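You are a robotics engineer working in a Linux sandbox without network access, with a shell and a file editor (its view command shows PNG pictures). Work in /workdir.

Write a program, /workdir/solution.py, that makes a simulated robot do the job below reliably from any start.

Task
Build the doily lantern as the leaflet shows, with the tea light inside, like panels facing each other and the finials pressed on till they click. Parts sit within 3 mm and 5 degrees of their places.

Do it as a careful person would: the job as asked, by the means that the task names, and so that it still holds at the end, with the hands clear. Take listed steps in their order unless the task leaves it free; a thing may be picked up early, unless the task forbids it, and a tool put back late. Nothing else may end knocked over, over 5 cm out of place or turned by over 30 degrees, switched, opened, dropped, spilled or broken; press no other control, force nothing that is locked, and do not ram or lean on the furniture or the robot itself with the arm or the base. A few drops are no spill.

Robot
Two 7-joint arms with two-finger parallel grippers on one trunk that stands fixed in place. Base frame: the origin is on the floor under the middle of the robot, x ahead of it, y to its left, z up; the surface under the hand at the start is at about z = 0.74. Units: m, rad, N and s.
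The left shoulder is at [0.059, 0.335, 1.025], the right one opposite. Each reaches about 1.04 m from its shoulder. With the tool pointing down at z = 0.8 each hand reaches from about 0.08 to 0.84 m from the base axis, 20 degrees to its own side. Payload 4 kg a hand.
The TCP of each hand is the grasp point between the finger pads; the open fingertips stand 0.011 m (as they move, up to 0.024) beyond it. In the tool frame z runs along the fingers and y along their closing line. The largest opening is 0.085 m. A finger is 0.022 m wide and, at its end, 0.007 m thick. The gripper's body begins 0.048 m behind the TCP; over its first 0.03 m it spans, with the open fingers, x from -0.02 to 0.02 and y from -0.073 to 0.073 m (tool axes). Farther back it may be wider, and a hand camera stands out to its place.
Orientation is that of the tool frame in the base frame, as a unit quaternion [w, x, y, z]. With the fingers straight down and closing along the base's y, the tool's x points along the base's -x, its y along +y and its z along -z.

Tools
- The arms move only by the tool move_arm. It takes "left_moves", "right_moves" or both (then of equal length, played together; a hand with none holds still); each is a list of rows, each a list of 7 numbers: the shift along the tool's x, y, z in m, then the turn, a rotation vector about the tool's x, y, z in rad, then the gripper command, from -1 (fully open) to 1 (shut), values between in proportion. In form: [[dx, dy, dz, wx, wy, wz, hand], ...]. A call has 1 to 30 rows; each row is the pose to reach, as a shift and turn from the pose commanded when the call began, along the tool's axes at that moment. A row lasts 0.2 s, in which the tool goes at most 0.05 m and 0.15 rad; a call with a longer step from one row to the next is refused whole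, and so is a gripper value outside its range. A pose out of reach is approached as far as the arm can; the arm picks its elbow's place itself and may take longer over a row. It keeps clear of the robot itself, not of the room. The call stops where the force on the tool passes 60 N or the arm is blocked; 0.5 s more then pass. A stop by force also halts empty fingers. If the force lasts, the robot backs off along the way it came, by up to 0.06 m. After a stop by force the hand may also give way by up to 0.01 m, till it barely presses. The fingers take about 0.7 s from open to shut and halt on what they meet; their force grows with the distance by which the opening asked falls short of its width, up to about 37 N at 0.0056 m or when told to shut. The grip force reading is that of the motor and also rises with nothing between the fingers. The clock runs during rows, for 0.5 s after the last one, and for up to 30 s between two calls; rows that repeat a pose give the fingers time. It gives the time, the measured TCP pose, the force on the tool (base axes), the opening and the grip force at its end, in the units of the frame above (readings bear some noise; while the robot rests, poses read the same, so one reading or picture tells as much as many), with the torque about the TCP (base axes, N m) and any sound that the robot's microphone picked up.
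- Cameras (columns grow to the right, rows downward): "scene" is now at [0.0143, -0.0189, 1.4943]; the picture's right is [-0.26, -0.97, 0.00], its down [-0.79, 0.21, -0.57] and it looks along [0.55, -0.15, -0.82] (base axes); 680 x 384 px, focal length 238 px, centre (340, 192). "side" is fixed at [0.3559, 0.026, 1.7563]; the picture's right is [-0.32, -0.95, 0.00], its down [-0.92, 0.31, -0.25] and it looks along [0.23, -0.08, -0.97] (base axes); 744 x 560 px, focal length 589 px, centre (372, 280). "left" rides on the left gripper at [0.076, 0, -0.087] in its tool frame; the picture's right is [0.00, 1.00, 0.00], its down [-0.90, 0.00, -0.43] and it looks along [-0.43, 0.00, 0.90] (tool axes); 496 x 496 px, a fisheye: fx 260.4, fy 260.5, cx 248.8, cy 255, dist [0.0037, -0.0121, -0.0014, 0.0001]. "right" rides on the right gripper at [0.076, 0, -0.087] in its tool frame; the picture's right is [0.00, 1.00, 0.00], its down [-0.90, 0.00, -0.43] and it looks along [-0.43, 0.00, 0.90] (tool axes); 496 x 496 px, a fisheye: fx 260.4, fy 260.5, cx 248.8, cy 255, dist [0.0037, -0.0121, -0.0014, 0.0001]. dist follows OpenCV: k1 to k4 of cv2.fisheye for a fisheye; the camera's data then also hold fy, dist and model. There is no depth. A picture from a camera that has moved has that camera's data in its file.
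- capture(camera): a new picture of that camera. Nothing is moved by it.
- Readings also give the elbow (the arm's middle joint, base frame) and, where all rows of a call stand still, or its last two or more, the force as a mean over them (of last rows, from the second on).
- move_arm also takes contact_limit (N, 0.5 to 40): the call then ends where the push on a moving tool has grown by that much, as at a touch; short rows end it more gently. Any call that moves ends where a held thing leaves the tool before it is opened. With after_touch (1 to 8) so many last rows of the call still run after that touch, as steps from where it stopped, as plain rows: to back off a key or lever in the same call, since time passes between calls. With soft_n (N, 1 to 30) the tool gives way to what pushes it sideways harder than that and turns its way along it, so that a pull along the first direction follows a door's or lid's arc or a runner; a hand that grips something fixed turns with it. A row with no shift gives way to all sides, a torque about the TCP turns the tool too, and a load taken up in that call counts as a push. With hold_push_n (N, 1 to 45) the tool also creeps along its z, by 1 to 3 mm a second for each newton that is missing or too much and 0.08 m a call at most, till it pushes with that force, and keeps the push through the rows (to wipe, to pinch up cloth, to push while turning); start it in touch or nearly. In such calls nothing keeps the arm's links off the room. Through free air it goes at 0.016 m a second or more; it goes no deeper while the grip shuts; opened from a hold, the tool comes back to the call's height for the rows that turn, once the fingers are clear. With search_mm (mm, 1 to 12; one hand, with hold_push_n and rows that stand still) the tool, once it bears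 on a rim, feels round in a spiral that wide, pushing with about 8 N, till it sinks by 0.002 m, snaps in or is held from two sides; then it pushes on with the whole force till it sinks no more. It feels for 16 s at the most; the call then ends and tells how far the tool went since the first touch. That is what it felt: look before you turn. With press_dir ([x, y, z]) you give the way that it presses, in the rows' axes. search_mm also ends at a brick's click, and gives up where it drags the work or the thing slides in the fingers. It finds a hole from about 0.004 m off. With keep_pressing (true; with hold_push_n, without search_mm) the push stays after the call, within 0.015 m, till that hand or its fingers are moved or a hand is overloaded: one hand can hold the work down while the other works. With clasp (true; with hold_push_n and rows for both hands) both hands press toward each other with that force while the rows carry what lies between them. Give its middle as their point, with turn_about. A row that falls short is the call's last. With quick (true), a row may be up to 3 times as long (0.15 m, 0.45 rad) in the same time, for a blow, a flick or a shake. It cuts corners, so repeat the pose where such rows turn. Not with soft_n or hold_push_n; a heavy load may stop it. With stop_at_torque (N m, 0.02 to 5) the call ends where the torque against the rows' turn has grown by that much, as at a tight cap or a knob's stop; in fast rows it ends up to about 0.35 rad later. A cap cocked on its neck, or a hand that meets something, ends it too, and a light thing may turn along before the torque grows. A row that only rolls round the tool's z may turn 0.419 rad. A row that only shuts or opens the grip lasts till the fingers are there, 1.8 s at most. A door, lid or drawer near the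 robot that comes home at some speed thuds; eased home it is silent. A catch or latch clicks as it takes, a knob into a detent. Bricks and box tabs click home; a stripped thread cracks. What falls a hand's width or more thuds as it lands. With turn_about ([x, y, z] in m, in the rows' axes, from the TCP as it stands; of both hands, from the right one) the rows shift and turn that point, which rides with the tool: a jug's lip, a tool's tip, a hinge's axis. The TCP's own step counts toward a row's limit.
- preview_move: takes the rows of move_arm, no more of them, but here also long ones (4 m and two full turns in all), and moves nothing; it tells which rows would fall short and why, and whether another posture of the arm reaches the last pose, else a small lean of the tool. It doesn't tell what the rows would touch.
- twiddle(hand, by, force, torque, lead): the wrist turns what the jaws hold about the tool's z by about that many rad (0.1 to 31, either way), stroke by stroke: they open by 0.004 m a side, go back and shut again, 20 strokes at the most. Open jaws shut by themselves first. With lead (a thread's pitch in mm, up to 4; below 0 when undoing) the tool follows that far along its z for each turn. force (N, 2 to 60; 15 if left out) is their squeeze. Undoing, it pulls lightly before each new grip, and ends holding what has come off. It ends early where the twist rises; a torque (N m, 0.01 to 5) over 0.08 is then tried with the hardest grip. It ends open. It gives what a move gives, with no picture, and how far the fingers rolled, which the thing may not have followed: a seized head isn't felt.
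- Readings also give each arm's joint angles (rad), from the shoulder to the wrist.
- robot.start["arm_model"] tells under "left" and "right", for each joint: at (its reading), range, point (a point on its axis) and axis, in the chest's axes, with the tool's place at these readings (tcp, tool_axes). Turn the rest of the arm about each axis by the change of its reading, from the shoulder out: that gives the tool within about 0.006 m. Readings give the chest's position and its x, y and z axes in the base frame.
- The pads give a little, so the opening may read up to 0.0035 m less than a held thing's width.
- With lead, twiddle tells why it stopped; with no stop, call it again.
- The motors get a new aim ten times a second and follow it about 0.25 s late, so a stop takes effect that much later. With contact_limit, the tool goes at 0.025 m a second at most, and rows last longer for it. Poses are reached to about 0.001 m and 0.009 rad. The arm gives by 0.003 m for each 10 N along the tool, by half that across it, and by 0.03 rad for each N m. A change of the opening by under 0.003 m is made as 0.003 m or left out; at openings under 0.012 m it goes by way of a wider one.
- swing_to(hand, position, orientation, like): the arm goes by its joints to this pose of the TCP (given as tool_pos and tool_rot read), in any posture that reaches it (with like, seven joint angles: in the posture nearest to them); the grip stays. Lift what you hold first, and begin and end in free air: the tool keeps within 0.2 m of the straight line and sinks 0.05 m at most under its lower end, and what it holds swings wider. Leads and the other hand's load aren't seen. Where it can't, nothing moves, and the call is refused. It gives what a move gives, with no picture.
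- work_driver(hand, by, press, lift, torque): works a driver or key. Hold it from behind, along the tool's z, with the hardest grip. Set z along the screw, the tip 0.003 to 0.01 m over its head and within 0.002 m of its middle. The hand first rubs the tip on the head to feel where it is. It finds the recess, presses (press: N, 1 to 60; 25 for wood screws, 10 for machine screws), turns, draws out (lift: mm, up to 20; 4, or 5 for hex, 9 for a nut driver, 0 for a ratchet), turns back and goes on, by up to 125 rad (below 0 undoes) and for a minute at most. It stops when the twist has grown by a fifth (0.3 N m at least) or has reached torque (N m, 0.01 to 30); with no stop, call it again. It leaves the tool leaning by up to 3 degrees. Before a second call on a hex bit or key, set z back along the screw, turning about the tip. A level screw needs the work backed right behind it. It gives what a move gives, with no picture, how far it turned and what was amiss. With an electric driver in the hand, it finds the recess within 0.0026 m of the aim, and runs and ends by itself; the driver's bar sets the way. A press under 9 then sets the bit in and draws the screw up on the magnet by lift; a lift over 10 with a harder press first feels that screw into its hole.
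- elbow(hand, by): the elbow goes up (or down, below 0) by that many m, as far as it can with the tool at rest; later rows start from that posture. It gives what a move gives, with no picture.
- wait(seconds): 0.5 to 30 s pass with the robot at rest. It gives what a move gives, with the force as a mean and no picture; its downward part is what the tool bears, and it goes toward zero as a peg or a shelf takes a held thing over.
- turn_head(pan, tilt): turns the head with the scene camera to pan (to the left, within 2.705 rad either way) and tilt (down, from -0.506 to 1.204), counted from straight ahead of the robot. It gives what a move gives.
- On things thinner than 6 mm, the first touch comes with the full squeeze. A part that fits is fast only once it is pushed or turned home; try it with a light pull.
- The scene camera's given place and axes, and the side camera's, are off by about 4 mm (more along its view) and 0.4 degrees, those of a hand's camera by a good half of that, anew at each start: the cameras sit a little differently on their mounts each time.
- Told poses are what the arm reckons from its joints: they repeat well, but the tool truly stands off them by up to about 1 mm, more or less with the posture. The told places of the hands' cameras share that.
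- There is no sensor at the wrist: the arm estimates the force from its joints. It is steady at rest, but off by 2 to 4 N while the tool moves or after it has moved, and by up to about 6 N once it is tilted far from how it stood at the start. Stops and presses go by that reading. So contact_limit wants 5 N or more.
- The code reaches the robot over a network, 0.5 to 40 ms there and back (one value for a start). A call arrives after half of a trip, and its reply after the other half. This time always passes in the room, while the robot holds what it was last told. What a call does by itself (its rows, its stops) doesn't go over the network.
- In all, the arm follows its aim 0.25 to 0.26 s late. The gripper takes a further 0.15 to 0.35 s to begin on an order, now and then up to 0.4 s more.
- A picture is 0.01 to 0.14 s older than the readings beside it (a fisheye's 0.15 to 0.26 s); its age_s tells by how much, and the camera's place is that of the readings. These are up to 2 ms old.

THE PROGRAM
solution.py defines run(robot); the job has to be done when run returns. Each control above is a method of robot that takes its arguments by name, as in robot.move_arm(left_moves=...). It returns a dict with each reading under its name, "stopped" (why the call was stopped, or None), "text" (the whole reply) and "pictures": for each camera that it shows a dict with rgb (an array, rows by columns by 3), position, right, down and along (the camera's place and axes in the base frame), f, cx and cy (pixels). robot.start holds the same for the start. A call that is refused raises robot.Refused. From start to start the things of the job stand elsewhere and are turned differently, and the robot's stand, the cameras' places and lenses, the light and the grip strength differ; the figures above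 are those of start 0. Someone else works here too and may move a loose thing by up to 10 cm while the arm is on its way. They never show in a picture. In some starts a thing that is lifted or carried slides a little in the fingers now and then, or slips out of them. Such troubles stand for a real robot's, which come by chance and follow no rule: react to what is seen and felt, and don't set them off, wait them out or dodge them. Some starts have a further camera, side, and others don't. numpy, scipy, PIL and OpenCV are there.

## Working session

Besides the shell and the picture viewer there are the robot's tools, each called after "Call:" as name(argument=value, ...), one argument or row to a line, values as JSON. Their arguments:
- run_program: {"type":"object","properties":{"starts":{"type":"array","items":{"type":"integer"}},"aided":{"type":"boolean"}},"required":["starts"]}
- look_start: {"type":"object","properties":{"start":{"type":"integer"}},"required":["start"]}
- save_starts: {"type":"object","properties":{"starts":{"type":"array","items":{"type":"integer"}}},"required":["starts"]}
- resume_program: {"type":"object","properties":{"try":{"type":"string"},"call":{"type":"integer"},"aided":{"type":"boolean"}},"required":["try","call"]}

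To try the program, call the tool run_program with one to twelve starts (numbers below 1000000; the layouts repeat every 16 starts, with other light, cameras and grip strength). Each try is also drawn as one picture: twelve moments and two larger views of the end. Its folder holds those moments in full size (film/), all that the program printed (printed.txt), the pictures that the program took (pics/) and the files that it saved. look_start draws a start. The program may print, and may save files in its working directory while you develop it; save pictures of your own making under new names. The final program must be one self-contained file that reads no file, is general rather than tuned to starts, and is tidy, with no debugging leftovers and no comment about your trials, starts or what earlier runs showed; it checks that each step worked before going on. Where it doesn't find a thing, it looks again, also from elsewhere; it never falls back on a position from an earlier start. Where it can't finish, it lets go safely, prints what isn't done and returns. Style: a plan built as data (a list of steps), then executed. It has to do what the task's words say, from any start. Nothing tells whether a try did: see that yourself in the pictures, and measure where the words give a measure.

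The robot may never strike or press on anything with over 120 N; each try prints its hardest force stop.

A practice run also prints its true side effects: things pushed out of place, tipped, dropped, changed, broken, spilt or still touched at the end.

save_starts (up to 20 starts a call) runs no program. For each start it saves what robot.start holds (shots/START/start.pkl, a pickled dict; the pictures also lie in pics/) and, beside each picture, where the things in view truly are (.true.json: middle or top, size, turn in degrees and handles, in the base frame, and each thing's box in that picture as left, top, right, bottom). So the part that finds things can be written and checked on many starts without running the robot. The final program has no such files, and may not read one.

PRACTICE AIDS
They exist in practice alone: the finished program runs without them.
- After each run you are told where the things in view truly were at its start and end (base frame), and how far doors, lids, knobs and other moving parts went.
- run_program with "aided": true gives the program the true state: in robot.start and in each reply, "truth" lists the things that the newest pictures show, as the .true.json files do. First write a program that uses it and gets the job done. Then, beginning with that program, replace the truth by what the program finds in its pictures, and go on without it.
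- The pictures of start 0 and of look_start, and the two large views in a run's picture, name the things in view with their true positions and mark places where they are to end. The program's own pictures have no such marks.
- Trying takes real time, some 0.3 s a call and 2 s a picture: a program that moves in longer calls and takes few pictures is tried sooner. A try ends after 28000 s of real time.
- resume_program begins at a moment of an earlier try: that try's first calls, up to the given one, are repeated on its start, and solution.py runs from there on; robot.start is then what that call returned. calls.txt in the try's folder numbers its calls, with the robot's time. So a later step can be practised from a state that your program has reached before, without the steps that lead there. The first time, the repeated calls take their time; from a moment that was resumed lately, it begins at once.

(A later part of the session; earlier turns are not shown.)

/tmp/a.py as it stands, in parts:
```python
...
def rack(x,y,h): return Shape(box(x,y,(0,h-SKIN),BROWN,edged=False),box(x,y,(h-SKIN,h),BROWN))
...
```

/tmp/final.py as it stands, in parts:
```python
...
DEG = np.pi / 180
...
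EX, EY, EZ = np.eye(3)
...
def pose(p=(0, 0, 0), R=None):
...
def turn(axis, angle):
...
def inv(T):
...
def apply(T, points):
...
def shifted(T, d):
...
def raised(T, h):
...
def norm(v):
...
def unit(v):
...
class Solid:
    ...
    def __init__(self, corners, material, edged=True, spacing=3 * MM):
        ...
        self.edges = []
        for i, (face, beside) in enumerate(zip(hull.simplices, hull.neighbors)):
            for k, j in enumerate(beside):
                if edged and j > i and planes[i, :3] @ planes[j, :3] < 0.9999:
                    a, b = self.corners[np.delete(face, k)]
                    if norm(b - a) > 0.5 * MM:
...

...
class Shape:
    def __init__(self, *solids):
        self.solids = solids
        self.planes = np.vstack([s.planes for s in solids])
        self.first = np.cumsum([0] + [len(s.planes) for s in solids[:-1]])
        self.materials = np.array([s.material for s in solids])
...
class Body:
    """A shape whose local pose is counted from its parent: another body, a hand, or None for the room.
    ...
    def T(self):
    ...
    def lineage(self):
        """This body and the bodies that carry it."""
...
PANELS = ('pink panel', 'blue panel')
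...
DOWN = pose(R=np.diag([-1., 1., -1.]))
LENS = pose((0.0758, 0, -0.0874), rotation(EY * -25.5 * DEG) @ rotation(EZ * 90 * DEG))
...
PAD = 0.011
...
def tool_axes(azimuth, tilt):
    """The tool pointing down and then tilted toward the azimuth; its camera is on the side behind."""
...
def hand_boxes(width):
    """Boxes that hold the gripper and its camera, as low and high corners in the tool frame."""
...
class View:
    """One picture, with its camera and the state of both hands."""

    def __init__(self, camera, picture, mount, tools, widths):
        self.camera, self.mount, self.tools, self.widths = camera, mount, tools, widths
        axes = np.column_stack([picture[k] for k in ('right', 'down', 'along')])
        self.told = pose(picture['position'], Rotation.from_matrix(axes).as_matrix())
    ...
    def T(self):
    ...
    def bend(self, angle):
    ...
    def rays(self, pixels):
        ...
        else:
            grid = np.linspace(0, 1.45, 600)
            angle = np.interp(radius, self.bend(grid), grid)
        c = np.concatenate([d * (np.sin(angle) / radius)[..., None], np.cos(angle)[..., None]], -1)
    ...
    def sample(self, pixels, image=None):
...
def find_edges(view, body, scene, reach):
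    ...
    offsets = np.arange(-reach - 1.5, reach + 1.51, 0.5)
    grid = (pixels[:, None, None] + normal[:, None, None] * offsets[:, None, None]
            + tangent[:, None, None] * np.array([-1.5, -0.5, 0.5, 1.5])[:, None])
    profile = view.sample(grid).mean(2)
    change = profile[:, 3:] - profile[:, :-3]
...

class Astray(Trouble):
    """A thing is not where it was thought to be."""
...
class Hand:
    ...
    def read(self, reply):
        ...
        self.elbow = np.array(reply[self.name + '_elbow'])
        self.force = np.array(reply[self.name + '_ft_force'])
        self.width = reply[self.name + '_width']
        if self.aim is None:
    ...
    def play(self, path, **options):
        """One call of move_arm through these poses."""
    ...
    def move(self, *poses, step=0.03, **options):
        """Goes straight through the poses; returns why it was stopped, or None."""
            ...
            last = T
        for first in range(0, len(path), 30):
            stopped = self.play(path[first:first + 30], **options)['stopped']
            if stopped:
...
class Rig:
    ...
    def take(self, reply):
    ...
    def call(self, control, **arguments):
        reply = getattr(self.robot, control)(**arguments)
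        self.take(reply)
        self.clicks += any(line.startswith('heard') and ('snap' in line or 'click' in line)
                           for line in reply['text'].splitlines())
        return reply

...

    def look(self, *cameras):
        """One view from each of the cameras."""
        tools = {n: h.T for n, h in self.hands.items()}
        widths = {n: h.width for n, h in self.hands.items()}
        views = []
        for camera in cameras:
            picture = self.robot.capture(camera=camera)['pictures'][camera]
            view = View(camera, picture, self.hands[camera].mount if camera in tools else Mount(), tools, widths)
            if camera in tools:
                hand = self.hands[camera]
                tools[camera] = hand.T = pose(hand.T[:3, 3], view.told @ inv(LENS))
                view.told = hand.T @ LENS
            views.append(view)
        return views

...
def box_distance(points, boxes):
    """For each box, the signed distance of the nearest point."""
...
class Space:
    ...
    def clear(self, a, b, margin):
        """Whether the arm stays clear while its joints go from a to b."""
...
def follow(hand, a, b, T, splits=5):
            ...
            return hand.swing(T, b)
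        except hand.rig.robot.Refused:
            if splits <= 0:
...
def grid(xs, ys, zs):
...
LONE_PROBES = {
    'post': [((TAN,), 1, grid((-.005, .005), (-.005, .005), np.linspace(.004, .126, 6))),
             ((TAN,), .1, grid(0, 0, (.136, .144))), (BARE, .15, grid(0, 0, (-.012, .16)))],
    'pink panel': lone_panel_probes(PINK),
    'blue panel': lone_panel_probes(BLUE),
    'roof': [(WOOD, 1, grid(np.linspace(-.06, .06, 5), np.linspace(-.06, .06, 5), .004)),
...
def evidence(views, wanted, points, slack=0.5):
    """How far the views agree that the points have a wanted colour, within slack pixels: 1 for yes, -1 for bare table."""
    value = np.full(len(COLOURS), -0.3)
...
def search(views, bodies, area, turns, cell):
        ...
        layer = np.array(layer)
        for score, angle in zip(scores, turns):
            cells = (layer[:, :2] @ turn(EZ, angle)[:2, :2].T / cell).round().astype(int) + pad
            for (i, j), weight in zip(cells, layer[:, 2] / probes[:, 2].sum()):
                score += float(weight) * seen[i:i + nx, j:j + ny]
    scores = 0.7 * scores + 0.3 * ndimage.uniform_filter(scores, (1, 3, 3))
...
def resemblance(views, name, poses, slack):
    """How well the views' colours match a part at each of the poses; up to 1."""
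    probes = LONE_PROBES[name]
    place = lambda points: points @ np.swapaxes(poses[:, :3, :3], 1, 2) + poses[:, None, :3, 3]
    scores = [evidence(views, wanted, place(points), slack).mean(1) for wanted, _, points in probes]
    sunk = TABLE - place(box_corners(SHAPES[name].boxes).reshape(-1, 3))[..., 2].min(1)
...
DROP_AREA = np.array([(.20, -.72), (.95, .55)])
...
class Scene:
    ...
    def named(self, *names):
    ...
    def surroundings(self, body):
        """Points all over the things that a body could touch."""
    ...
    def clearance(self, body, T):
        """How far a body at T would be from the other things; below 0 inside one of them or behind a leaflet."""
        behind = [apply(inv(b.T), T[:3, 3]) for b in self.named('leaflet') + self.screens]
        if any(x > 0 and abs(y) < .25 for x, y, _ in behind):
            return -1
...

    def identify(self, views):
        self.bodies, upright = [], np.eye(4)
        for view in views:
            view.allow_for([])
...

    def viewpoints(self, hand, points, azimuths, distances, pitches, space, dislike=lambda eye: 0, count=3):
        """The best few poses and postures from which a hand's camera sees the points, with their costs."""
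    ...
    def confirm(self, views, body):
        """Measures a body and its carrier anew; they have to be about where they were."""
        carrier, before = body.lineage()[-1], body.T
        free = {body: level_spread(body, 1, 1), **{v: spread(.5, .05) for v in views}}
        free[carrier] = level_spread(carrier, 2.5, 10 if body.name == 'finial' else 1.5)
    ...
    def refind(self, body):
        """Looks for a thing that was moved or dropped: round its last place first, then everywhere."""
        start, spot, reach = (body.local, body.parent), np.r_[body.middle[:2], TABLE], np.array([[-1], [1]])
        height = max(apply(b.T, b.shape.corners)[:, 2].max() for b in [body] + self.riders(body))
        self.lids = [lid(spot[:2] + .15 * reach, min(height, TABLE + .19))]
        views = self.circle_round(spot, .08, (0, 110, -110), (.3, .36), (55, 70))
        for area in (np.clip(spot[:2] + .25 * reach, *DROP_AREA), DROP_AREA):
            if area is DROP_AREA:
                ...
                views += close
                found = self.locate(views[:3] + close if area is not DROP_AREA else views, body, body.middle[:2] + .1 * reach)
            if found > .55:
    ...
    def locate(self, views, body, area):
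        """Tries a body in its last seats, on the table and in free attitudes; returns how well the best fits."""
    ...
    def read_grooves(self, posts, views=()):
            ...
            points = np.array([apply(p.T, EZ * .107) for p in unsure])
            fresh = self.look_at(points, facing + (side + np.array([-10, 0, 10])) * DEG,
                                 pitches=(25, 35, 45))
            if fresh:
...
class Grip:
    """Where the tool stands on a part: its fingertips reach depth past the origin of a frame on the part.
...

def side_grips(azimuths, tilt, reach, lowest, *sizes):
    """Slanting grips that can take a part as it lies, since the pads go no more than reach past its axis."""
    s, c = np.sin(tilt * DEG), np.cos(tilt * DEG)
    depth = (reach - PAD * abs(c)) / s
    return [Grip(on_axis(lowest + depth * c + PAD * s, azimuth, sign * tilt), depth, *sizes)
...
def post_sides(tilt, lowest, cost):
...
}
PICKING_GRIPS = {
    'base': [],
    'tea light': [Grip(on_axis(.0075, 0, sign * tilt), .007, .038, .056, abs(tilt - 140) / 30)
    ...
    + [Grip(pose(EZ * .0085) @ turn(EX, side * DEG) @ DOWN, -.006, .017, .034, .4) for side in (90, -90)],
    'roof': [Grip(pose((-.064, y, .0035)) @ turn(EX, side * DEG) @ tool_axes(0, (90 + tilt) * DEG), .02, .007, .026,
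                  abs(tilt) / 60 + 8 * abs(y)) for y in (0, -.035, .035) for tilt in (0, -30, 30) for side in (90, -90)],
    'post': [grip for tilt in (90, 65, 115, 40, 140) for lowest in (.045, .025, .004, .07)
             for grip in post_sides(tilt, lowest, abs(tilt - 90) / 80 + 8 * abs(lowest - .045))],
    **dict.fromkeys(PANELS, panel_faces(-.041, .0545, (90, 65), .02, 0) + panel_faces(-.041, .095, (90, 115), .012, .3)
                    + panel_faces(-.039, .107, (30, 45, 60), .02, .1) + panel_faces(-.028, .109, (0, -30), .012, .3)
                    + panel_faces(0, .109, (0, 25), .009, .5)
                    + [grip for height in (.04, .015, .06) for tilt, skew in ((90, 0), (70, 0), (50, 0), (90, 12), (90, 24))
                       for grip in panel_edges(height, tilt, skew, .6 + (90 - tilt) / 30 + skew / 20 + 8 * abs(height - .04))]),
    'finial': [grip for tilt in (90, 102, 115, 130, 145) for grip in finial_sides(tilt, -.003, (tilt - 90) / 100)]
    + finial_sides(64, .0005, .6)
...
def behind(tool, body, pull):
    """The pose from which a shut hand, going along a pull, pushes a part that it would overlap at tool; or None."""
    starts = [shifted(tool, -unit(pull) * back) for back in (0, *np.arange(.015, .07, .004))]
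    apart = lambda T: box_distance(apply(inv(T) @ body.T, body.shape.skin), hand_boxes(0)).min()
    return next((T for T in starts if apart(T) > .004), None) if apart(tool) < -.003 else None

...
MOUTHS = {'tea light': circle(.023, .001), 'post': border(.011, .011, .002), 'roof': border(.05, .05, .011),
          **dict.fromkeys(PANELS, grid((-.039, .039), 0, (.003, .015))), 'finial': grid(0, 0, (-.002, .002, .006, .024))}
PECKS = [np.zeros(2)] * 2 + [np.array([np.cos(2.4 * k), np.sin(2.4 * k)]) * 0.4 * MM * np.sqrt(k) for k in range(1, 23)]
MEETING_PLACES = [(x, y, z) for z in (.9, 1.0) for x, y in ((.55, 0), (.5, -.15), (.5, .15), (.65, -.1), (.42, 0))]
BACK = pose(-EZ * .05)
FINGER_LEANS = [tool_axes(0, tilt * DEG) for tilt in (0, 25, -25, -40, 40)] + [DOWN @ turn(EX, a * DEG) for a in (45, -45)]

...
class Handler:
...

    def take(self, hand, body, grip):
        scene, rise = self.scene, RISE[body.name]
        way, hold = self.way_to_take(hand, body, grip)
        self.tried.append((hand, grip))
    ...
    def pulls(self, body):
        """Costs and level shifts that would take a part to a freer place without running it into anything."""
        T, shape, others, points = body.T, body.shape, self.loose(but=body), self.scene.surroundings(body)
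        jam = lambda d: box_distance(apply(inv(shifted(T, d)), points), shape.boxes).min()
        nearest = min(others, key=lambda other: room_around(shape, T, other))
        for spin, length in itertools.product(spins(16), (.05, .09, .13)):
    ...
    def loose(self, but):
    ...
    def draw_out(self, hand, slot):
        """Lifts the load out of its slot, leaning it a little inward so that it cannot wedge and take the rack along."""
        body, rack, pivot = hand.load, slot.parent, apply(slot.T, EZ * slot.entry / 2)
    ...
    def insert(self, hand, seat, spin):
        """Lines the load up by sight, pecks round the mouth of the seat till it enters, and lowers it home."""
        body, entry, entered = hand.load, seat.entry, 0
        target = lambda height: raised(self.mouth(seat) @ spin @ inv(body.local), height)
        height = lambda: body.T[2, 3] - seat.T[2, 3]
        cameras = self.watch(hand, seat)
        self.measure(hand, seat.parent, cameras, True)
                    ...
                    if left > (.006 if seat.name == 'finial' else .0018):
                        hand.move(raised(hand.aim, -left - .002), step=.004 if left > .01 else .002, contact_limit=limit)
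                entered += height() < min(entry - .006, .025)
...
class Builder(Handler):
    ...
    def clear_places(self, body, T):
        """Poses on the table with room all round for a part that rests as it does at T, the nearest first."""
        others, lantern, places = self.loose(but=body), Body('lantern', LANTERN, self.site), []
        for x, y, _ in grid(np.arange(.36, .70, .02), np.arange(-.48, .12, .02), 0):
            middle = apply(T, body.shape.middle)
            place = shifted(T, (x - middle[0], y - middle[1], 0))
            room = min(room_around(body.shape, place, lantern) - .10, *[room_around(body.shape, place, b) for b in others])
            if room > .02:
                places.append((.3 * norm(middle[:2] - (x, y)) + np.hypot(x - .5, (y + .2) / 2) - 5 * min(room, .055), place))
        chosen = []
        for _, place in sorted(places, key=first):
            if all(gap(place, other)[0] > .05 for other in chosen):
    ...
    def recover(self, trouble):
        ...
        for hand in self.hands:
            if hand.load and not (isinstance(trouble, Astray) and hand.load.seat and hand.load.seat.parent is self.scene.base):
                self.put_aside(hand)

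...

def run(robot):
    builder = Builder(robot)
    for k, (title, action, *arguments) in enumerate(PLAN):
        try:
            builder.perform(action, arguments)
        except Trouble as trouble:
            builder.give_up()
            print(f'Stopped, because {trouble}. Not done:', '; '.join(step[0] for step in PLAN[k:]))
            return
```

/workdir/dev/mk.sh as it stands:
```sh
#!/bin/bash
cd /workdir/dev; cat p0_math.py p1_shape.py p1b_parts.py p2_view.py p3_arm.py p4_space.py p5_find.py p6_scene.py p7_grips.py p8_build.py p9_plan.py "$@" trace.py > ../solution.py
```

```bash
cd /workdir/dev; cat > /tmp/ed1.py <<'E'
exec(open('ed.py').read())
# header
s=open('p0_math.py').read()
open('p0_math.py','w').write('''"""Builds the doily lantern: base, tea light, four posts, two pink and two blue panels, roof and four finials.

The hands' cameras find the parts by colour and measure them by fitting their outlines. Each part is gripped in a
way that suits both where it lies and where it has to go, lined up by sight from two sides, and lowered by feel.
What was moved or dropped on the way is looked for again. The steps of the job are listed in PLAN, at the end.
"""
'''+s)
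# shadowed names
s=open('p1_shape.py').read()
s=s.replace("for i, (face, beside) in enumerate(zip(hull.simplices, hull.neighbors)):","for i, (triangle, beside) in enumerate(zip(hull.simplices, hull.neighbors)):").replace("np.delete(face, k)","np.delete(triangle, k)")
s=s.replace("        self.solids = solids\n","").replace("self.first","self.starts")
open('p1_shape.py','w').write(s)
s=open('p2_view.py').read()
s=s.replace("""            grid = np.linspace(0, 1.45, 600)
            angle = np.interp(radius, self.bend(grid), grid)""","""            angles = np.linspace(0, 1.45, 600)
            angle = np.interp(radius, self.bend(angles), angles)""")
s=s.replace("""    grid = (pixels[:, None, None] + normal[:, None, None] * offsets[:, None, None]
            + tangent""","""    strips = (pixels[:, None, None] + normal[:, None, None] * offsets[:, None, None]
              + tangent""").replace("view.sample(grid","view.sample(strips")
import re
s=re.sub(r'\breaches\b','bands',s); s=re.sub(r'\breach\b','band',s)
s=s.replace("within band pixels of where its pose puts it","within a band of so many pixels round where its pose puts it")
open('p2_view.py','w').write(s)
for f in ('p6_scene.py','p8_build.py'):
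    s=open(f).read(); s=re.sub(r'\breaches\b','bands',s); open(f,'w').write(s)
sub('p3_arm.py',"""        for first in range(0, len(path), 30):
            stopped = self.play(path[first:first + 30], **options)['stopped']""","""        for k in range(0, len(path), 30):
            stopped = self.play(path[k:k + 30], **options)['stopped']""")
sub('p3_arm.py',"        self.force = np.array(reply[self.name + '_ft_force'])\n","        self.force = np.array(reply[self.name + '_ft_force'])  # dev\n")
sub('p2_view.py',"""    def __init__(self, camera, picture, mount, tools, widths):
        self.camera, self.mount, self.tools, self.widths = camera, mount, tools, widths
""","""    def __init__(self, picture, mount, tools, widths):
        self.mount, self.tools, self.widths = mount, tools, widths
""")
between('p3_arm.py','''    def look(self, *cameras):''',None,'''    def look(self, *cameras):
        """One view from the camera of each hand named."""
        tools = {n: h.T for n, h in self.hands.items()}
        widths = {n: h.width for n, h in self.hands.items()}
        views = []
        for camera in cameras:
            hand = self.hands[camera]
            view = View(self.robot.capture(camera=camera)['pictures'][camera], hand.mount, tools, widths)
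            view.camera = camera  # dev
            tools[camera] = hand.T = pose(hand.T[:3, 3], view.told @ inv(LENS))
            view.told = hand.T @ LENS
            views.append(view)
        return views
''')
# refusals are troubles
sub('p3_arm.py','''class Astray(Trouble):''','''class Refusal(Trouble):
    """The robot would not make a move."""


class Astray(Trouble):''')
sub('p3_arm.py','''        reply = getattr(self.robot, control)(**arguments)
''','''        try:
            reply = getattr(self.robot, control)(**arguments)
        except self.robot.Refused as reason:
            raise Refusal(f'a move was refused: {reason}') from None
''')
sub('p4_space.py','except hand.rig.robot.Refused:','except Refusal:',2)
sub('p5_find.py','''"""How far the views agree that the points have a wanted colour, within slack pixels: 1 for yes, -1 for bare table."""''','''"""How far the views agree that a wanted colour is within slack pixels of the points: 1 for yes, -1 for bare."""''')
sub('p5_find.py','''        for score, angle in zip(scores, turns):
''','''        for k, angle in enumerate(turns):
''')
sub('p5_find.py','score += float(weight)','scores[k] += float(weight)')
sub('p6_scene.py',"""        behind = [apply(inv(b.T), T[:3, 3]) for b in self.named('leaflet') + self.screens]
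        if any(x > 0 and abs(y) < .25 for x, y, _ in behind):""","""        offsets = [apply(inv(b.T), T[:3, 3]) for b in self.named('leaflet') + self.screens]
        if any(x > 0 and abs(y) < .25 for x, y, _ in offsets):""")
sub('p6_scene.py',"dislike=lambda eye: 0","dislike=lambda _: 0")
sub('p6_scene.py',"        carrier, before = body.lineage()[-1], body.T\n","        carrier = body.lineage()[-1]\n        before = body.T  # dev\n")
sub('p6_scene.py',"start, spot, reach = (body.local","start, spot, sides = (body.local")
sub('p6_scene.py',".15 * reach",".15 * sides"); sub('p6_scene.py',".25 * reach",".25 * sides")
sub('p6_scene.py',"""                found = self.locate(views[:3] + close if area is not DROP_AREA else views, body, body.middle[:2] + .1 * reach)""","""                found = self.locate(views, body, body.middle[:2] + .1 * sides)""")
sub('p6_scene.py','''    def identify(self, views):
''','''    def identify(self, views):
        """Finds the large things first, which also show how the cameras sit, and then the small ones."""
''')
sub('p6_scene.py',"""facing + (side + np.array([-10, 0, 10])) * DEG,
                                 pitches=(25, 35, 45))""","""facing + (side + np.array([-10, 0, 10])) * DEG, pitches=(25, 35, 45))""")
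sub('p7_grips.py','''def side_grips(azimuths, tilt, reach, lowest, *sizes):
    """Slanting grips that can take a part as it lies, since the pads go no more than reach past its axis."""''','''def side_grips(azimuths, tilt, beyond, lowest, *sizes):
    """Slanting grips that can take a part as it lies, since the pads go only a little beyond its axis."""''')
sub('p7_grips.py',"depth = (reach - PAD","depth = (beyond - PAD")
between('p7_grips.py',"""    'roof': [Grip(pose((-.064""","""    'finial': [grip for tilt in (90, 102""","""    'roof': [Grip(pose((-.064, y, .0035)) @ turn(EX, side * DEG) @ tool_axes(0, (90 + tilt) * DEG), .02, .007, .026,
                  abs(tilt) / 60 + 8 * abs(y))
             for y in (0, -.035, .035) for tilt in (0, -30, 30) for side in (90, -90)],
    'post': [grip for tilt in (90, 65, 115, 40, 140) for lowest in (.045, .025, .004, .07)
             for grip in post_sides(tilt, lowest, abs(tilt - 90) / 80 + 8 * abs(lowest - .045))],
    **dict.fromkeys(PANELS, PANEL_PICKS),
""")
sub('p7_grips.py',"PICKING_GRIPS = {\n","""PANEL_PICKS = (panel_faces(-.041, .0545, (90, 65), .02, 0) + panel_faces(-.041, .095, (90, 115), .012, .3)
               + panel_faces(-.039, .107, (30, 45, 60), .02, .1) + panel_faces(-.028, .109, (0, -30), .012, .3)
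               + panel_faces(0, .109, (0, 25), .009, .5)
               + [grip for z in (.04, .015, .06) for tilt, skew in ((90, 0), (70, 0), (50, 0), (90, 12), (90, 24))
                  for grip in panel_edges(z, tilt, skew, .6 + (90 - tilt) / 30 + skew / 20 + 8 * abs(z - .04))])
PICKING_GRIPS = {
""")
sub('p8_build.py',"""(.003, .015))), 'finial': grid""","""(.003, .015))),
          'finial': grid""")
sub('p8_build.py',"""FINGER_LEANS = [tool_axes(0, tilt * DEG) for tilt in (0, 25, -25, -40, 40)] + [DOWN @ turn(EX, a * DEG) for a in (45, -45)]""","""FINGER_LEANS = ([tool_axes(0, tilt * DEG) for tilt in (0, 25, -25, -40, 40)]
                + [DOWN @ turn(EX, tilt * DEG) for tilt in (45, -45)])""")
sub('p8_build.py','"""Lifts the load out of its slot, leaning it a little inward so that it cannot wedge and take the rack along."""','"""Lifts the load out of its slot, leaning it a little inward so that it cannot wedge and lift the rack."""')
sub('p8_build.py',"""                        hand.move(raised(hand.aim, -left - .002), step=.004 if left > .01 else .002, contact_limit=limit)""","""                        step = .004 if left > .01 else .002
                        hand.move(raised(hand.aim, -left - .002), step=step, contact_limit=limit)""")
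sub('p8_build.py','''    def take(self, hand, body, grip):
''','''    def take(self, hand, body, grip):
        """Goes over a part, measures it anew, grips it and lifts it clear."""
''')
between('p9_plan.py',"        others, lantern, places = self.loose","        chosen = []","""        others, lantern, places = self.loose(but=body), Body('lantern', LANTERN, self.site), []
        middle = apply(T, body.shape.middle)
        for x, y, _ in grid(np.arange(.36, .70, .02), np.arange(-.48, .12, .02), 0):
            place = shifted(T, (x - middle[0], y - middle[1], 0))
            room = min(room_around(body.shape, place, b) - .10 * (b is lantern) for b in others + [lantern])
            if room > .02:
                cost = .3 * norm(middle[:2] - (x, y)) + np.hypot(x - .5, (y + .2) / 2) - 5 * min(room, .055)
                places.append((cost, place))
""")
sub('p9_plan.py',"""            if hand.load and not (isinstance(trouble, Astray) and hand.load.seat and hand.load.seat.parent is self.scene.base):
                self.put_aside(hand)""","""            seat = hand.load and hand.load.seat
            if hand.load and not (isinstance(trouble, Astray) and seat and seat.parent is self.scene.base):
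                self.put_aside(hand)""")
between('p9_plan.py',"def run(robot):",None,'''def run(robot):
    builder = Builder(robot)
    for k, (_, action, *arguments) in enumerate(PLAN):
        log('==', _)
        try:
            builder.perform(action, arguments)
        except Trouble as trouble:
            builder.give_up()
            print(f'Stopped, because {trouble}. Not done:', '; '.join(step[0] for step in PLAN[k:]))
            return
    print('The lantern is built.')
''')
E
python /tmp/ed1.py; python final.py; grep -n "View(" *.py | grep -v "^p"; grep -n "#" /tmp/final.py; grep -n "lambda" /tmp/final.py | grep " = lambda" | cut -c1-120
```

```text
2348 lines
no docstring: []
dbg.py:7:        v=View(p['cam'],p,mounts[p['cam']],{},{}); v.name=p['name']
dbg.py:9:    v=View(p['cam'],p,mounts[p['cam']],{h:tool_of(rd,h) for h in('left','right')},{h:rd[h+'_width'] for h in('left','right')}); v.name=p['name']; v.rd=rd
old_arm.py:146:            view = View(camera, picture, self.hands[camera].mount if camera in tools else Mount(), tools, widths)
24:# ---------------------------------------------------------------- poses (4 x 4 matrices)
114:# ---------------------------------------------------------------- shapes
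249:# ---------------------------------------------------------------- the kit
303:# ---------------------------------------------------------------- the gripper's shape
355:# ---------------------------------------------------------------- pictures and the fitting of shapes to them
610:# ---------------------------------------------------------------- the arms
827:# ---------------------------------------------------------------- free space and ways through it
1058:# ---------------------------------------------------------------- finding things
1249:# ---------------------------------------------------------------- what is on the table
1602:# ---------------------------------------------------------------- grips and the choice among them
1749:# ---------------------------------------------------------------- taking parts and putting them in
2137:# ---------------------------------------------------------------- the job
2213:    # ---- the steps
1164:    place = lambda points: points @ np.swapaxes(poses[:, :3, :3], 1, 2) + poses[:, None, :3, 3]
1731:    apart = lambda T: box_distance(apply(inv(T) @ body.T, body.shape.skin), hand_boxes(0)).min()
1936:        jam = lambda d: box_distance(apply(inv(shifted(T, d)), points), shape.boxes).min()
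2073:        target = lambda height: raised(self.mouth(seat) @ spin @ inv(body.local), height)
2074:        height = lambda: body.T[2, 3] - seat.T[2, 3]
```

```bash
cd /workdir/dev; cat > /tmp/ed2.py <<'E'
exec(open('ed.py').read())
sub('dbg.py',"View(p['cam'],p,","View(p,",2)
sub('dbg.py',"v.name=p['name']","v.camera=p['cam']; v.name=p['name']",2)
sub('p5_find.py',"""    probes = LONE_PROBES[name]
    place = lambda points: points @ np.swapaxes(poses[:, :3, :3], 1, 2) + poses[:, None, :3, 3]
""","""    def place(points):
        return points @ np.swapaxes(poses[:, :3, :3], 1, 2) + poses[:, None, :3, 3]

    probes = LONE_PROBES[name]
""")
sub('p7_grips.py',"""    starts = [shifted(tool, -unit(pull) * back) for back in (0, *np.arange(.015, .07, .004))]
    apart = lambda T: box_distance(apply(inv(T) @ body.T, body.shape.skin), hand_boxes(0)).min()
""","""    def apart(T):
        return box_distance(apply(inv(T) @ body.T, body.shape.skin), hand_boxes(0)).min()

    starts = [shifted(tool, -unit(pull) * back) for back in (0, *np.arange(.015, .07, .004))]
""")
sub('p8_build.py',"""        T, shape, others, points = body.T, body.shape, self.loose(but=body), self.scene.surroundings(body)
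        jam = lambda d: box_distance(apply(inv(shifted(T, d)), points), shape.boxes).min()
""","""        def jam(shift):
            return box_distance(apply(inv(shifted(T, shift)), points), shape.boxes).min()

        T, shape, others, points = body.T, body.shape, self.loose(but=body), self.scene.surroundings(body)
""")
sub('p8_build.py',"""        body, entry, entered = hand.load, seat.entry, 0
        target = lambda height: raised(self.mouth(seat) @ spin @ inv(body.local), height)
        height = lambda: body.T[2, 3] - seat.T[2, 3]
""","""        def target(level):
            return raised(self.mouth(seat) @ spin @ inv(body.local), level)

        def height():
            return body.T[2, 3] - seat.T[2, 3]

        body, entry, entered = hand.load, seat.entry, 0
""")
sub('p9_plan.py',"""        except Trouble as trouble:
            builder.give_up()""","""        except Exception as trouble:
            log('FAILED', __import__('traceback').format_exc())
            builder.give_up()""")
E
python /tmp/ed2.py; python final.py; cat e9.py drop.py; cat t7.py | head -40
```

```text
2358 lines
no docstring: []

DROPS = {'tea light': 3}
FLIP = ('tea light',)
PLAN = PLAN[:6] + PLAN[-1:]
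TRIES = 6

# ---- dev harness: opens the fingers on the way, to practise recovery
DROPS = dict(globals().get('DROPS', {}))
_rng = []
_follow, _put = follow, Handler.put
_armed = [None]
def _put2(self, hand, seat):
    if not _rng: _rng.append(np.random.default_rng(int(abs(self.rig.robot.start['pictures']['scene']['position'][0]) * 1e6) + globals().get('SALT', 0)))
    n = hand.load.name
    want = DROPS.get(n, 0)
    _armed[0] = None
    if want > 0 and _rng[0].uniform() < min(want, 1) * globals().get('ODDS', 1):
        DROPS[n] = want - 1
        _armed[0] = (hand, hand.T[:3, 3].copy(), _rng[0].uniform(.1, .95) * norm(hand.load.middle - seat.middle))
    try: return _put(self, hand, seat)
    finally: _armed[0] = None
def _follow2(hand, a, b, T, splits=5):
    if _armed[0] and _armed[0][0] is hand and hand.load:
        _, p0, d = _armed[0]
        Q = np.linspace(a, b, 21); P = hand.kinematics.forward(Q)[2]
        far = np.nonzero(norm((P[:, :3, 3] - p0)[:, :2]) > d)[0]
        if len(far):
            _armed[0] = None; k = max(far[0], 1)
            _follow(hand, a, Q[k], P[k], splits)
            if globals().get('FLIP') and hand.load.name in FLIP:
                hand.rise(.05); hand.move(about(hand.aim[:3, 3], turn(hand.aim[:3, 1], _rng[0].choice([-.5, .7]))) @ hand.aim)
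            log('INJECT drop', hand.load.name, hand.load.middle)
            c = hand.command; hand.open_to(hand.grip.opening); hand.stay(3); hand.command = c; hand.stay(3)
            log('INJECT did not fall')
            return _follow(hand, Q[k], b, T, splits)
    return _follow(hand, a, b, T, splits)
follow, Handler.put = _follow2, _put2
def run(robot):
    builder = Builder(robot)
    for k, (title, action, *arguments) in enumerate(PLAN):
        log('==', title)
        try:
            builder.perform(action, arguments)
        except Trouble as trouble:
            builder.give_up(); builder.lost = []; builder.scene.lids = []
            print(f'FAILED {title}: {trouble}')
            if 'tea' not in title: return
# offline plan test: python t7.py starts...   (start>=100: random layout)
exec(open('/workdir/dev/g2.py').read())
OUT=[]
def log(*a):
    if a[0]=='choose': OUT.append('%s:%s%s=%s'%(a[1][:2],a[2][0][0] if a[2] else '-',a[2][1] if a[2] else '',a[3]))
    elif a[0] in('TROUBLE','no watcher'): OUT.append('<'+' '.join(map(str,a))+'>')
def load_scene(B,s):
    L,W=pickle.load(open(f'/workdir/shots/scene{s%16}.pkl','rb')); sc=B.scene; sc.bodies=[]; sc.lids=[]
    for n,T,p in L: b=part(n,T); b.put(T,sc.bodies[p] if p is not None else None); sc.bodies.append(b)
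    sc.base=sc.named('base')[0]; lf=sc.named('leaflet')[0]; sc.far,sc.right=lf.T[0,3],-W[1,3]; sc.screens=[part('leaflet',shifted(lf.T,EY*NEXT_LEAFLET))]
    if s>=100:
        r=np.random.default_rng(s); mv=[b for b in sc.bodies if b.name in('base','roof','tea light','finial')]; leaf=sc.named('leaflet')[0]
        done=[b for b in sc.bodies if b.parent is None and b not in mv]
        for b in sorted(mv,key=lambda b:-b.shape.radius):
            while 1:
                x=r.uniform(.37,.78); y={'base':r.uniform(-.18,.08),'roof':r.uniform(-.43,.02)}.get(b.name,r.uniform(-.45,.09))
                T=flat_pose(x,y,0,r.uniform(0,7))@shifted(b.T,-b.middle*(1,1,0))
                if all(room_around(b.shape,T,o)>.022 and (o is leaf or room_around(o.shape,o.T,part(b.name,T))>.022) for o in done) and (x<leaf.T[0,3] or y>leaf.T[1,3]+.25): break
            b.put(T); done.append(b)
def fmove(h,*P,**k):
    T=P[-1]; h.T=h.aim=T; q,e,_,room=h.kinematics.inverse(T); i=np.abs(q-h.q).max(1).argmin(); h.q,h.elbow=q[i],e[i]
def fswing(h,T,q): h.T=h.aim=T; h.q=np.array(q); h.elbow=h.kinematics.forward(h.q[None])[0][0,3]; NS[0]+=1
def fopen(h,w): h.width=w
Hand.move,Hand.swing,Hand.open_to=fmove,fswing,fopen
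NS=[0]
class Off(Builder):
    def survey(s): load_scene(s,S); [park(s.scene,h) for h in s.hands]
    def take(s,hand,body,grip):
        way,hold=s.way_to_take(hand,body,grip); hand.open_to(grip.opening); travel(s.scene,hand,way.before,way.q)
        body.origin=Seat(body.name,body.T); hand.width=grip.width; hand.load=body; hand.grip=grip; body.parent,body.local=hand,inv(hold)
    def lay(s,hand,T):
        hand.move(T@inv(hand.load.local)); s.let_go(hand,T); OUT.append('->(%.2f,%.2f)'%tuple(T[:2,3]))
    def insert(s,hand,seat,spin):
        s.watch(hand,seat); hand.move(seat.T@spin@inv(hand.load.local)); s.let_go(hand,seat.T@spin,seat.parent)
    def press(s,f): pass
if __name__=='__main__':
  for S in map(int,sys.argv[1:]):
    B=Off(FakeRobot(S%16)); OUT.clear(); t=time.time(); NS[0]=0; TRIES=1
    for title,action,*a in PLAN:
        try: B.perform(getattr(Off,action.__name__),a)
```

```bash
cd /workdir/dev; export OMP_NUM_THREADS=1; timeout 500 python t7.py 0 5 2>&1 | cut -c1-400
cat > e11.py <<'E'

DROPS = {'tea light': .7, 'post': 1, 'pink panel': .5, 'blue panel': .5, 'roof': .8, 'finial': 1.5, 'base': .5}
ODDS = .6
SALT = 11
E
./mk.sh e11.py drop.py; python -c "import ast;ast.parse(open('../solution.py').read())"
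```

```text
0 51s 122sw fi:r3=0.74 ->(0.46,-0.35) fi:r15=0.89 ->(0.39,-0.34) ba:r3=0.06 ->(0.50,-0.12) te:r4=0.49 po:r48=0.27 po:l46=0.22 po:l64=0.48 po:l44=0.23 pi:r3=0.6 pi:l3=0.32 bl:r2=0.32 bl:l3=0.2 ro:r3=0.15 fi:r2=0.74 fi:r2=1.26 fi:l4=2.12 fi:-=3 fi:r14=0.83 ->(0.51,-0.37) fi:r3=1.1
5 37s 100sw ba:r3=0.1 ->(0.42,-0.06) te:l4=0.42 po:l46=0.19 po:l46=0.15 po:l64=0.25 po:l28=0.2 pi:l2=0.41 pi:l2=0.42 bl:l3=0.4 bl:l3=0.28 ro:r3=0.17 fi:r2=0.95 fi:l2=0.77 fi:l8=1.33 fi:l0=1.61
```

Call:
run_program(
  starts=[1,3,6,7,12,13],
)

```text
start 1: the program ran to its end; ended at 2252 s after 814 calls; force stops 1, the hardest at 71 N; side effects: none; picture: runs/027_start1/film.png
truly, at the start (base frame, m): lantern base middle [0.656, -0.07, 0.757], turned -23.0 degrees; lantern post middle [0.76, 0.255, 0.819], turned 70.0 degrees; lantern post middle [0.743, 0.21, 0.819], turned 70.0 degrees; lantern post middle [0.727, 0.165, 0.819], turned -20.0 degrees; lantern post middle [0.711, 0.12, 0.819], turned -110.0 degrees; tea light middle [0.568, -0.196, 0.758], turned -26.0 degrees; doily panel middle [0.541, 0.178, 0.799], turned -7.0 degrees; doily panel middle [0.531, 0.102, 0.799], turned -7.0 degrees; doily panel middle [0.536, 0.14, 0.799], turned -7.0 degrees; doily panel middle [0.527, 0.065, 0.799], turned -7.0 degrees; lantern roof middle [0.709, -0.294, 0.764], turned 18.0 degrees; brass finial middle [0.771, -0.085, 0.748], turned -128.0 degrees; brass finial middle [0.468, -0.085, 0.748], turned -112.0 degrees; brass finial middle [0.687, -0.184, 0.748], turned -34.0 degrees; brass finial middle [0.503, -0.384, 0.748], turned -137.0 degrees; letter l block middle [0.56, 0.355, 0.756], turned -97.0 degrees
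truly, at the end (base frame, m): lantern base middle [0.455, -0.091, 0.757], turned 90.0 degrees; lantern post middle [0.41, -0.045, 0.822], turned -90.0 degrees; lantern post middle [0.409, -0.137, 0.822], turned 0.0 degrees; lantern post middle [0.502, -0.045, 0.822], turned 179.0 degrees; lantern post middle [0.501, -0.137, 0.822], turned 90.0 degrees; tea light middle [0.456, -0.091, 0.786], turned -34.0 degrees; doily panel middle [0.502, -0.091, 0.822], turned 90.0 degrees; doily panel middle [0.423, 0.13, 0.799], turned -44.0 degrees; doily panel middle [0.45, 0.158, 0.799], turned -44.0 degrees; doily panel middle [0.396, 0.104, 0.799], turned -44.0 degrees; lantern roof middle [0.709, -0.294, 0.764], turned 18.0 degrees; brass finial middle [0.771, -0.085, 0.748], turned -128.0 degrees; brass finial middle [0.459, -0.319, 0.748], turned 160.0 degrees; brass finial middle [0.687, -0.184, 0.748], turned -34.0 degrees; brass finial middle [0.503, -0.384, 0.748], turned -137.0 degrees; letter l block middle [0.56, 0.355, 0.756], turned -97.0 degrees
FAILED slide in a pink panel: the panel rack was not found again

start 3: the program ran to its end; ended at 2761 s after 1000 calls; force stops 0; side effects: none; picture: runs/027_start3/film.png
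truly, at the start (base frame, m): lantern base middle [0.655, -0.078, 0.757], turned -4.0 degrees; lantern post middle [0.687, 0.245, 0.819], turned 124.0 degrees; lantern post middle [0.713, 0.205, 0.819], turned 124.0 degrees; lantern post middle [0.74, 0.165, 0.819], turned 34.0 degrees; lantern post middle [0.767, 0.126, 0.819], turned -56.0 degrees; tea light middle [0.77, -0.401, 0.758], turned 168.0 degrees; doily panel middle [0.519, 0.201, 0.799], turned -13.0 degrees; doily panel middle [0.503, 0.127, 0.799], turned -13.0 degrees; doily panel middle [0.511, 0.164, 0.799], turned -13.0 degrees; doily panel middle [0.494, 0.09, 0.799], turned -13.0 degrees; lantern roof middle [0.74, -0.242, 0.764], turned 102.0 degrees; brass finial middle [0.553, 0.002, 0.748], turned 143.0 degrees; brass finial middle [0.561, -0.204, 0.748], turned 130.0 degrees; brass finial middle [0.771, -0.095, 0.748], turned 56.0 degrees; brass finial middle [0.474, 0.021, 0.748], turned 56.0 degrees; panel rack middle [0.507, 0.148, 0.749], turned -103.0 degrees
truly, at the end (base frame, m): lantern base middle [0.426, -0.165, 0.757], turned -90.0 degrees; lantern post middle [0.471, -0.211, 0.822], turned 90.0 degrees; lantern post middle [0.471, -0.119, 0.822], turned -180.0 degrees; lantern post middle [0.38, -0.211, 0.822], turned 0.0 degrees; lantern post middle [0.379, -0.119, 0.822], turned -90.0 degrees; tea light middle [0.465, -0.182, 0.786], turned -39.0 degrees; doily panel middle [0.519, 0.206, 0.799], turned -13.0 degrees; doily panel middle [0.503, 0.126, 0.799], turned -13.0 degrees; doily panel middle [0.472, -0.165, 0.841], turned 90.0 degrees; doily panel middle [0.496, 0.094, 0.799], turned -13.0 degrees; lantern roof middle [0.74, -0.242, 0.764], turned 102.0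 degrees; brass finial middle [0.553, 0.002, 0.748], turned 143.0 degrees; brass finial middle [0.569, -0.245, 0.748], turned 77.0 degrees; brass finial middle [0.771, -0.095, 0.748], turned 56.0 degrees; brass finial middle [0.419, -0.035, 0.748], turned 35.0 degrees; letter l block middle [0.56, 0.355, 0.756], turned -97.0 degrees
FAILED put the tea light in the ring: the tea light was not found again
FAILED slide in a pink panel: the pink panel is not where it was

start 6: the program ran to its end; ended at 1434 s after 789 calls; force stops 0; side effects: none; picture: runs/027_start6/film.png
truly, at the start (base frame, m): lantern base middle [0.399, -0.071, 0.757], turned 172.0 degrees; lantern post middle [0.76, 0.159, 0.819], turned 64.0 degrees; lantern post middle [0.739, 0.116, 0.819], turned 64.0 degrees; lantern post middle [0.717, 0.073, 0.819], turned -26.0 degrees; lantern post middle [0.696, 0.03, 0.819], turned -116.0 degrees; tea light middle [0.449, -0.295, 0.758], turned 141.0 degrees; doily panel middle [0.576, 0.112, 0.799], turned -3.0 degrees; doily panel middle [0.572, 0.036, 0.799], turned -3.0 degrees; doily panel middle [0.574, 0.074, 0.799], turned -3.0 degrees; doily panel middle [0.57, -0.001, 0.799], turned -3.0 degrees; lantern roof middle [0.655, -0.36, 0.764], turned 25.0 degrees; brass finial middle [0.704, -0.138, 0.748], turned 84.0 degrees; brass finial middle [0.459, -0.397, 0.748], turned -68.0 degrees; brass finial middle [0.709, -0.199, 0.748], turned 61.0 degrees; brass finial middle [0.505, -0.158, 0.748], turned 58.0 degrees; panel rack middle [0.573, 0.058, 0.749], turned -93.0 degrees
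truly, at the end (base frame, m): lantern base middle [0.411, 0.015, 0.757], turned -180.0 degrees; lantern post middle [0.365, 0.061, 0.822], turned -90.0 degrees; lantern post middle [0.365, -0.031, 0.822], turned 0.0 degrees; lantern post middle [0.457, 0.061, 0.822], turned -180.0 degrees; lantern post middle [0.457, -0.032, 0.822], turned 90.0 degrees; tea light middle [0.412, 0.015, 0.786], turned 167.0 degrees; doily panel middle [0.458, 0.015, 0.823], turned -90.0 degrees; doily panel middle [0.411, 0.061, 0.823], turned 0.0 degrees; doily panel middle [0.365, 0.014, 0.823], turned -90.0 degrees; doily panel middle [0.411, -0.032, 0.823], turned 0.0 degrees; lantern roof middle [0.411, 0.015, 0.902], turned 90.0 degrees; brass finial middle [0.365, -0.031, 0.897], turned -58.0 degrees; brass finial middle [0.458, -0.032, 0.897], turned -75.0 degrees; brass finial middle [0.364, 0.061, 0.897], turned 43.0 degrees; brass finial middle [0.457, 0.061, 0.897], turned 119.0 degrees; letter o block middle [0.51, 0.36, 0.756], turned -84.0 degrees

start 7: the program ran to its end; ended at 1869 s after 870 calls; force stops 0; side effects: none; picture: runs/027_start7/film.png
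truly, at the start (base frame, m): lantern base middle [0.618, 0.049, 0.757], turned 93.0 degrees; lantern post middle [0.683, 0.308, 0.819], turned 76.0 degrees; lantern post middle [0.672, 0.262, 0.819], turned 76.0 degrees; lantern post middle [0.66, 0.215, 0.819], turned -14.0 degrees; lantern post middle [0.649, 0.168, 0.819], turned -104.0 degrees; tea light middle [0.536, -0.114, 0.758], turned 49.0 degrees; doily panel middle [0.491, 0.28, 0.799], turned 17.0 degrees; doily panel middle [0.514, 0.207, 0.799], turned 17.0 degrees; doily panel middle [0.503, 0.244, 0.799], turned 17.0 degrees; doily panel middle [0.525, 0.171, 0.799], turned 17.0 degrees; lantern roof middle [0.668, -0.201, 0.764], turned -89.0 degrees; brass finial middle [0.404, -0.09, 0.748], turned -35.0 degrees; brass finial middle [0.516, -0.034, 0.748], turned 24.0 degrees; brass finial middle [0.748, 0.09, 0.748], turned 35.0 degrees; brass finial middle [0.431, -0.014, 0.748], turned 173.0 degrees; panel rack middle [0.508, 0.228, 0.749], turned -73.0 degrees
truly, at the end (base frame, m): lantern base middle [0.484, -0.255, 0.757], turned -89.0 degrees; lantern post middle [0.437, -0.209, 0.822], turned -89.0 degrees; lantern post middle [0.439, -0.301, 0.822], turned 1.0 degrees; lantern post middle [0.529, -0.208, 0.822], turned -179.0 degrees; lantern post middle [0.531, -0.3, 0.822], turned 91.0 degrees; tea light middle [0.484, -0.255, 0.786], turned -106.0 degrees; doily panel middle [0.438, -0.255, 0.822], turned -90.0 degrees; doily panel middle [0.484, -0.209, 0.822], turned -180.0 degrees; doily panel middle [0.53, -0.254, 0.822], turned -89.0 degrees; doily panel middle [0.485, -0.301, 0.822], turned -179.0 degrees; lantern roof middle [0.484, -0.255, 0.902], turned -89.0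 degrees; brass finial middle [0.529, -0.208, 0.897], turned 120.0 degrees; brass finial middle [0.439, -0.301, 0.897], turned -103.0 degrees; brass finial middle [0.437, -0.209, 0.897], turned 89.0 degrees; brass finial middle [0.531, -0.3, 0.897], turned 76.0 degrees; letter l block middle [0.51, 0.455, 0.756], turned -97.0 degrees

start 12: the program ran to its end; ended at 2352 s after 941 calls; force stops 0; side effects: none; picture: runs/027_start12/film.png
truly, at the start (base frame, m): lantern base middle [0.567, -0.085, 0.757], turned -61.0 degrees; lantern post middle [0.732, 0.228, 0.819], turned 72.0 degrees; lantern post middle [0.717, 0.182, 0.819], turned 72.0 degrees; lantern post middle [0.702, 0.137, 0.819], turned -18.0 degrees; lantern post middle [0.686, 0.091, 0.819], turned -108.0 degrees; tea light middle [0.723, -0.085, 0.758], turned -123.0 degrees; doily panel middle [0.511, 0.206, 0.799], turned 31.0 degrees; doily panel middle [0.551, 0.141, 0.799], turned 31.0 degrees; doily panel middle [0.531, 0.174, 0.799], turned 31.0 degrees; doily panel middle [0.571, 0.109, 0.799], turned 31.0 degrees; lantern roof middle [0.568, -0.424, 0.764], turned -140.0 degrees; brass finial middle [0.717, -0.217, 0.748], turned -162.0 degrees; brass finial middle [0.692, -0.157, 0.748], turned 147.0 degrees; brass finial middle [0.73, -0.008, 0.748], turned -64.0 degrees; brass finial middle [0.485, -0.255, 0.748], turned -175.0 degrees; panel rack middle [0.539, 0.16, 0.749], turned -59.0 degrees
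truly, at the end (base frame, m): lantern base middle [0.486, -0.075, 0.757], turned -90.0 degrees; lantern post middle [0.441, -0.029, 0.822], turned -90.0 degrees; lantern post middle [0.441, -0.121, 0.823], turned 0.0 degrees; lantern post middle [0.532, -0.029, 0.822], turned -180.0 degrees; lantern post middle [0.533, -0.121, 0.823], turned 90.0 degrees; tea light middle [0.486, -0.075, 0.786], turned 28.0 degrees; doily panel middle [0.533, -0.075, 0.822], turned 90.0 degrees; doily panel middle [0.486, -0.029, 0.822], turned -180.0 degrees; doily panel middle [0.441, -0.075, 0.822], turned -90.0 degrees; doily panel middle [0.487, -0.12, 0.823], turned 0.0 degrees; lantern roof middle [0.487, -0.075, 0.902], turned -90.0 degrees; brass finial middle [0.532, -0.029, 0.897], turned 135.0 degrees; brass finial middle [0.486, -0.13, 0.776], turned -85.0 degrees; brass finial middle [0.441, -0.12, 0.897], turned -92.0 degrees; brass finial middle [0.533, -0.12, 0.897], turned -2.0 degrees; letter l block middle [0.56, 0.355, 0.756], turned -97.0 degrees
FAILED press on a finial: the finial cannot be reached

start 13: the program ran to its end; ended at 1835 s after 900 calls; force stops 0; side effects: none; picture: runs/027_start13/film.png
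truly, at the start (base frame, m): lantern base middle [0.52, -0.043, 0.757], turned 179.0 degrees; lantern post middle [0.732, 0.202, 0.819], turned 117.0 degrees; lantern post middle [0.754, 0.159, 0.819], turned 117.0 degrees; lantern post middle [0.776, 0.116, 0.819], turned 27.0 degrees; lantern post middle [0.798, 0.074, 0.819], turned -63.0 degrees; tea light middle [0.495, -0.184, 0.758], turned 118.0 degrees; doily panel middle [0.467, 0.232, 0.799], turned 37.0 degrees; doily panel middle [0.512, 0.171, 0.799], turned 37.0 degrees; doily panel middle [0.49, 0.202, 0.799], turned 37.0 degrees; doily panel middle [0.535, 0.141, 0.799], turned 37.0 degrees; lantern roof middle [0.708, -0.211, 0.764], turned 102.0 degrees; brass finial middle [0.673, -0.371, 0.748], turned 70.0 degrees; brass finial middle [0.405, -0.223, 0.748], turned -140.0 degrees; brass finial middle [0.46, -0.239, 0.748], turned 53.0 degrees; brass finial middle [0.63, -0.099, 0.748], turned 146.0 degrees; panel rack middle [0.499, 0.189, 0.749], turned -53.0 degrees
truly, at the end (base frame, m): lantern base middle [0.455, -0.045, 0.757], turned 180.0 degrees; lantern post middle [0.501, -0.091, 0.822], turned 90.0 degrees; lantern post middle [0.501, 0.001, 0.822], turned 180.0 degrees; lantern post middle [0.409, -0.091, 0.822], turned 0.0 degrees; lantern post middle [0.409, 0.001, 0.822], turned -90.0 degrees; tea light middle [0.456, -0.045, 0.786], turned 34.0 degrees; doily panel middle [0.502, -0.045, 0.822], turned 90.0 degrees; doily panel middle [0.455, 0.001, 0.822], turned 0.0 degrees; doily panel middle [0.409, -0.045, 0.822], turned -90.0 degrees; doily panel middle [0.455, -0.091, 0.822], turned 180.0 degrees; lantern roof middle [0.455, -0.045, 0.902], turned 180.0 degrees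; brass finial middle [0.501, -0.091, 0.897], turned 115.0 degrees; brass finial middle [0.409, -0.091, 0.897], turned -90.0 degrees; brass finial middle [0.409, 0.001, 0.897], turned 167.0 degrees; brass finial middle [0.501, 0.001, 0.897], turned 77.0 degrees; letter l block middle [0.56, 0.405, 0.756], turned -97.0 degrees
```

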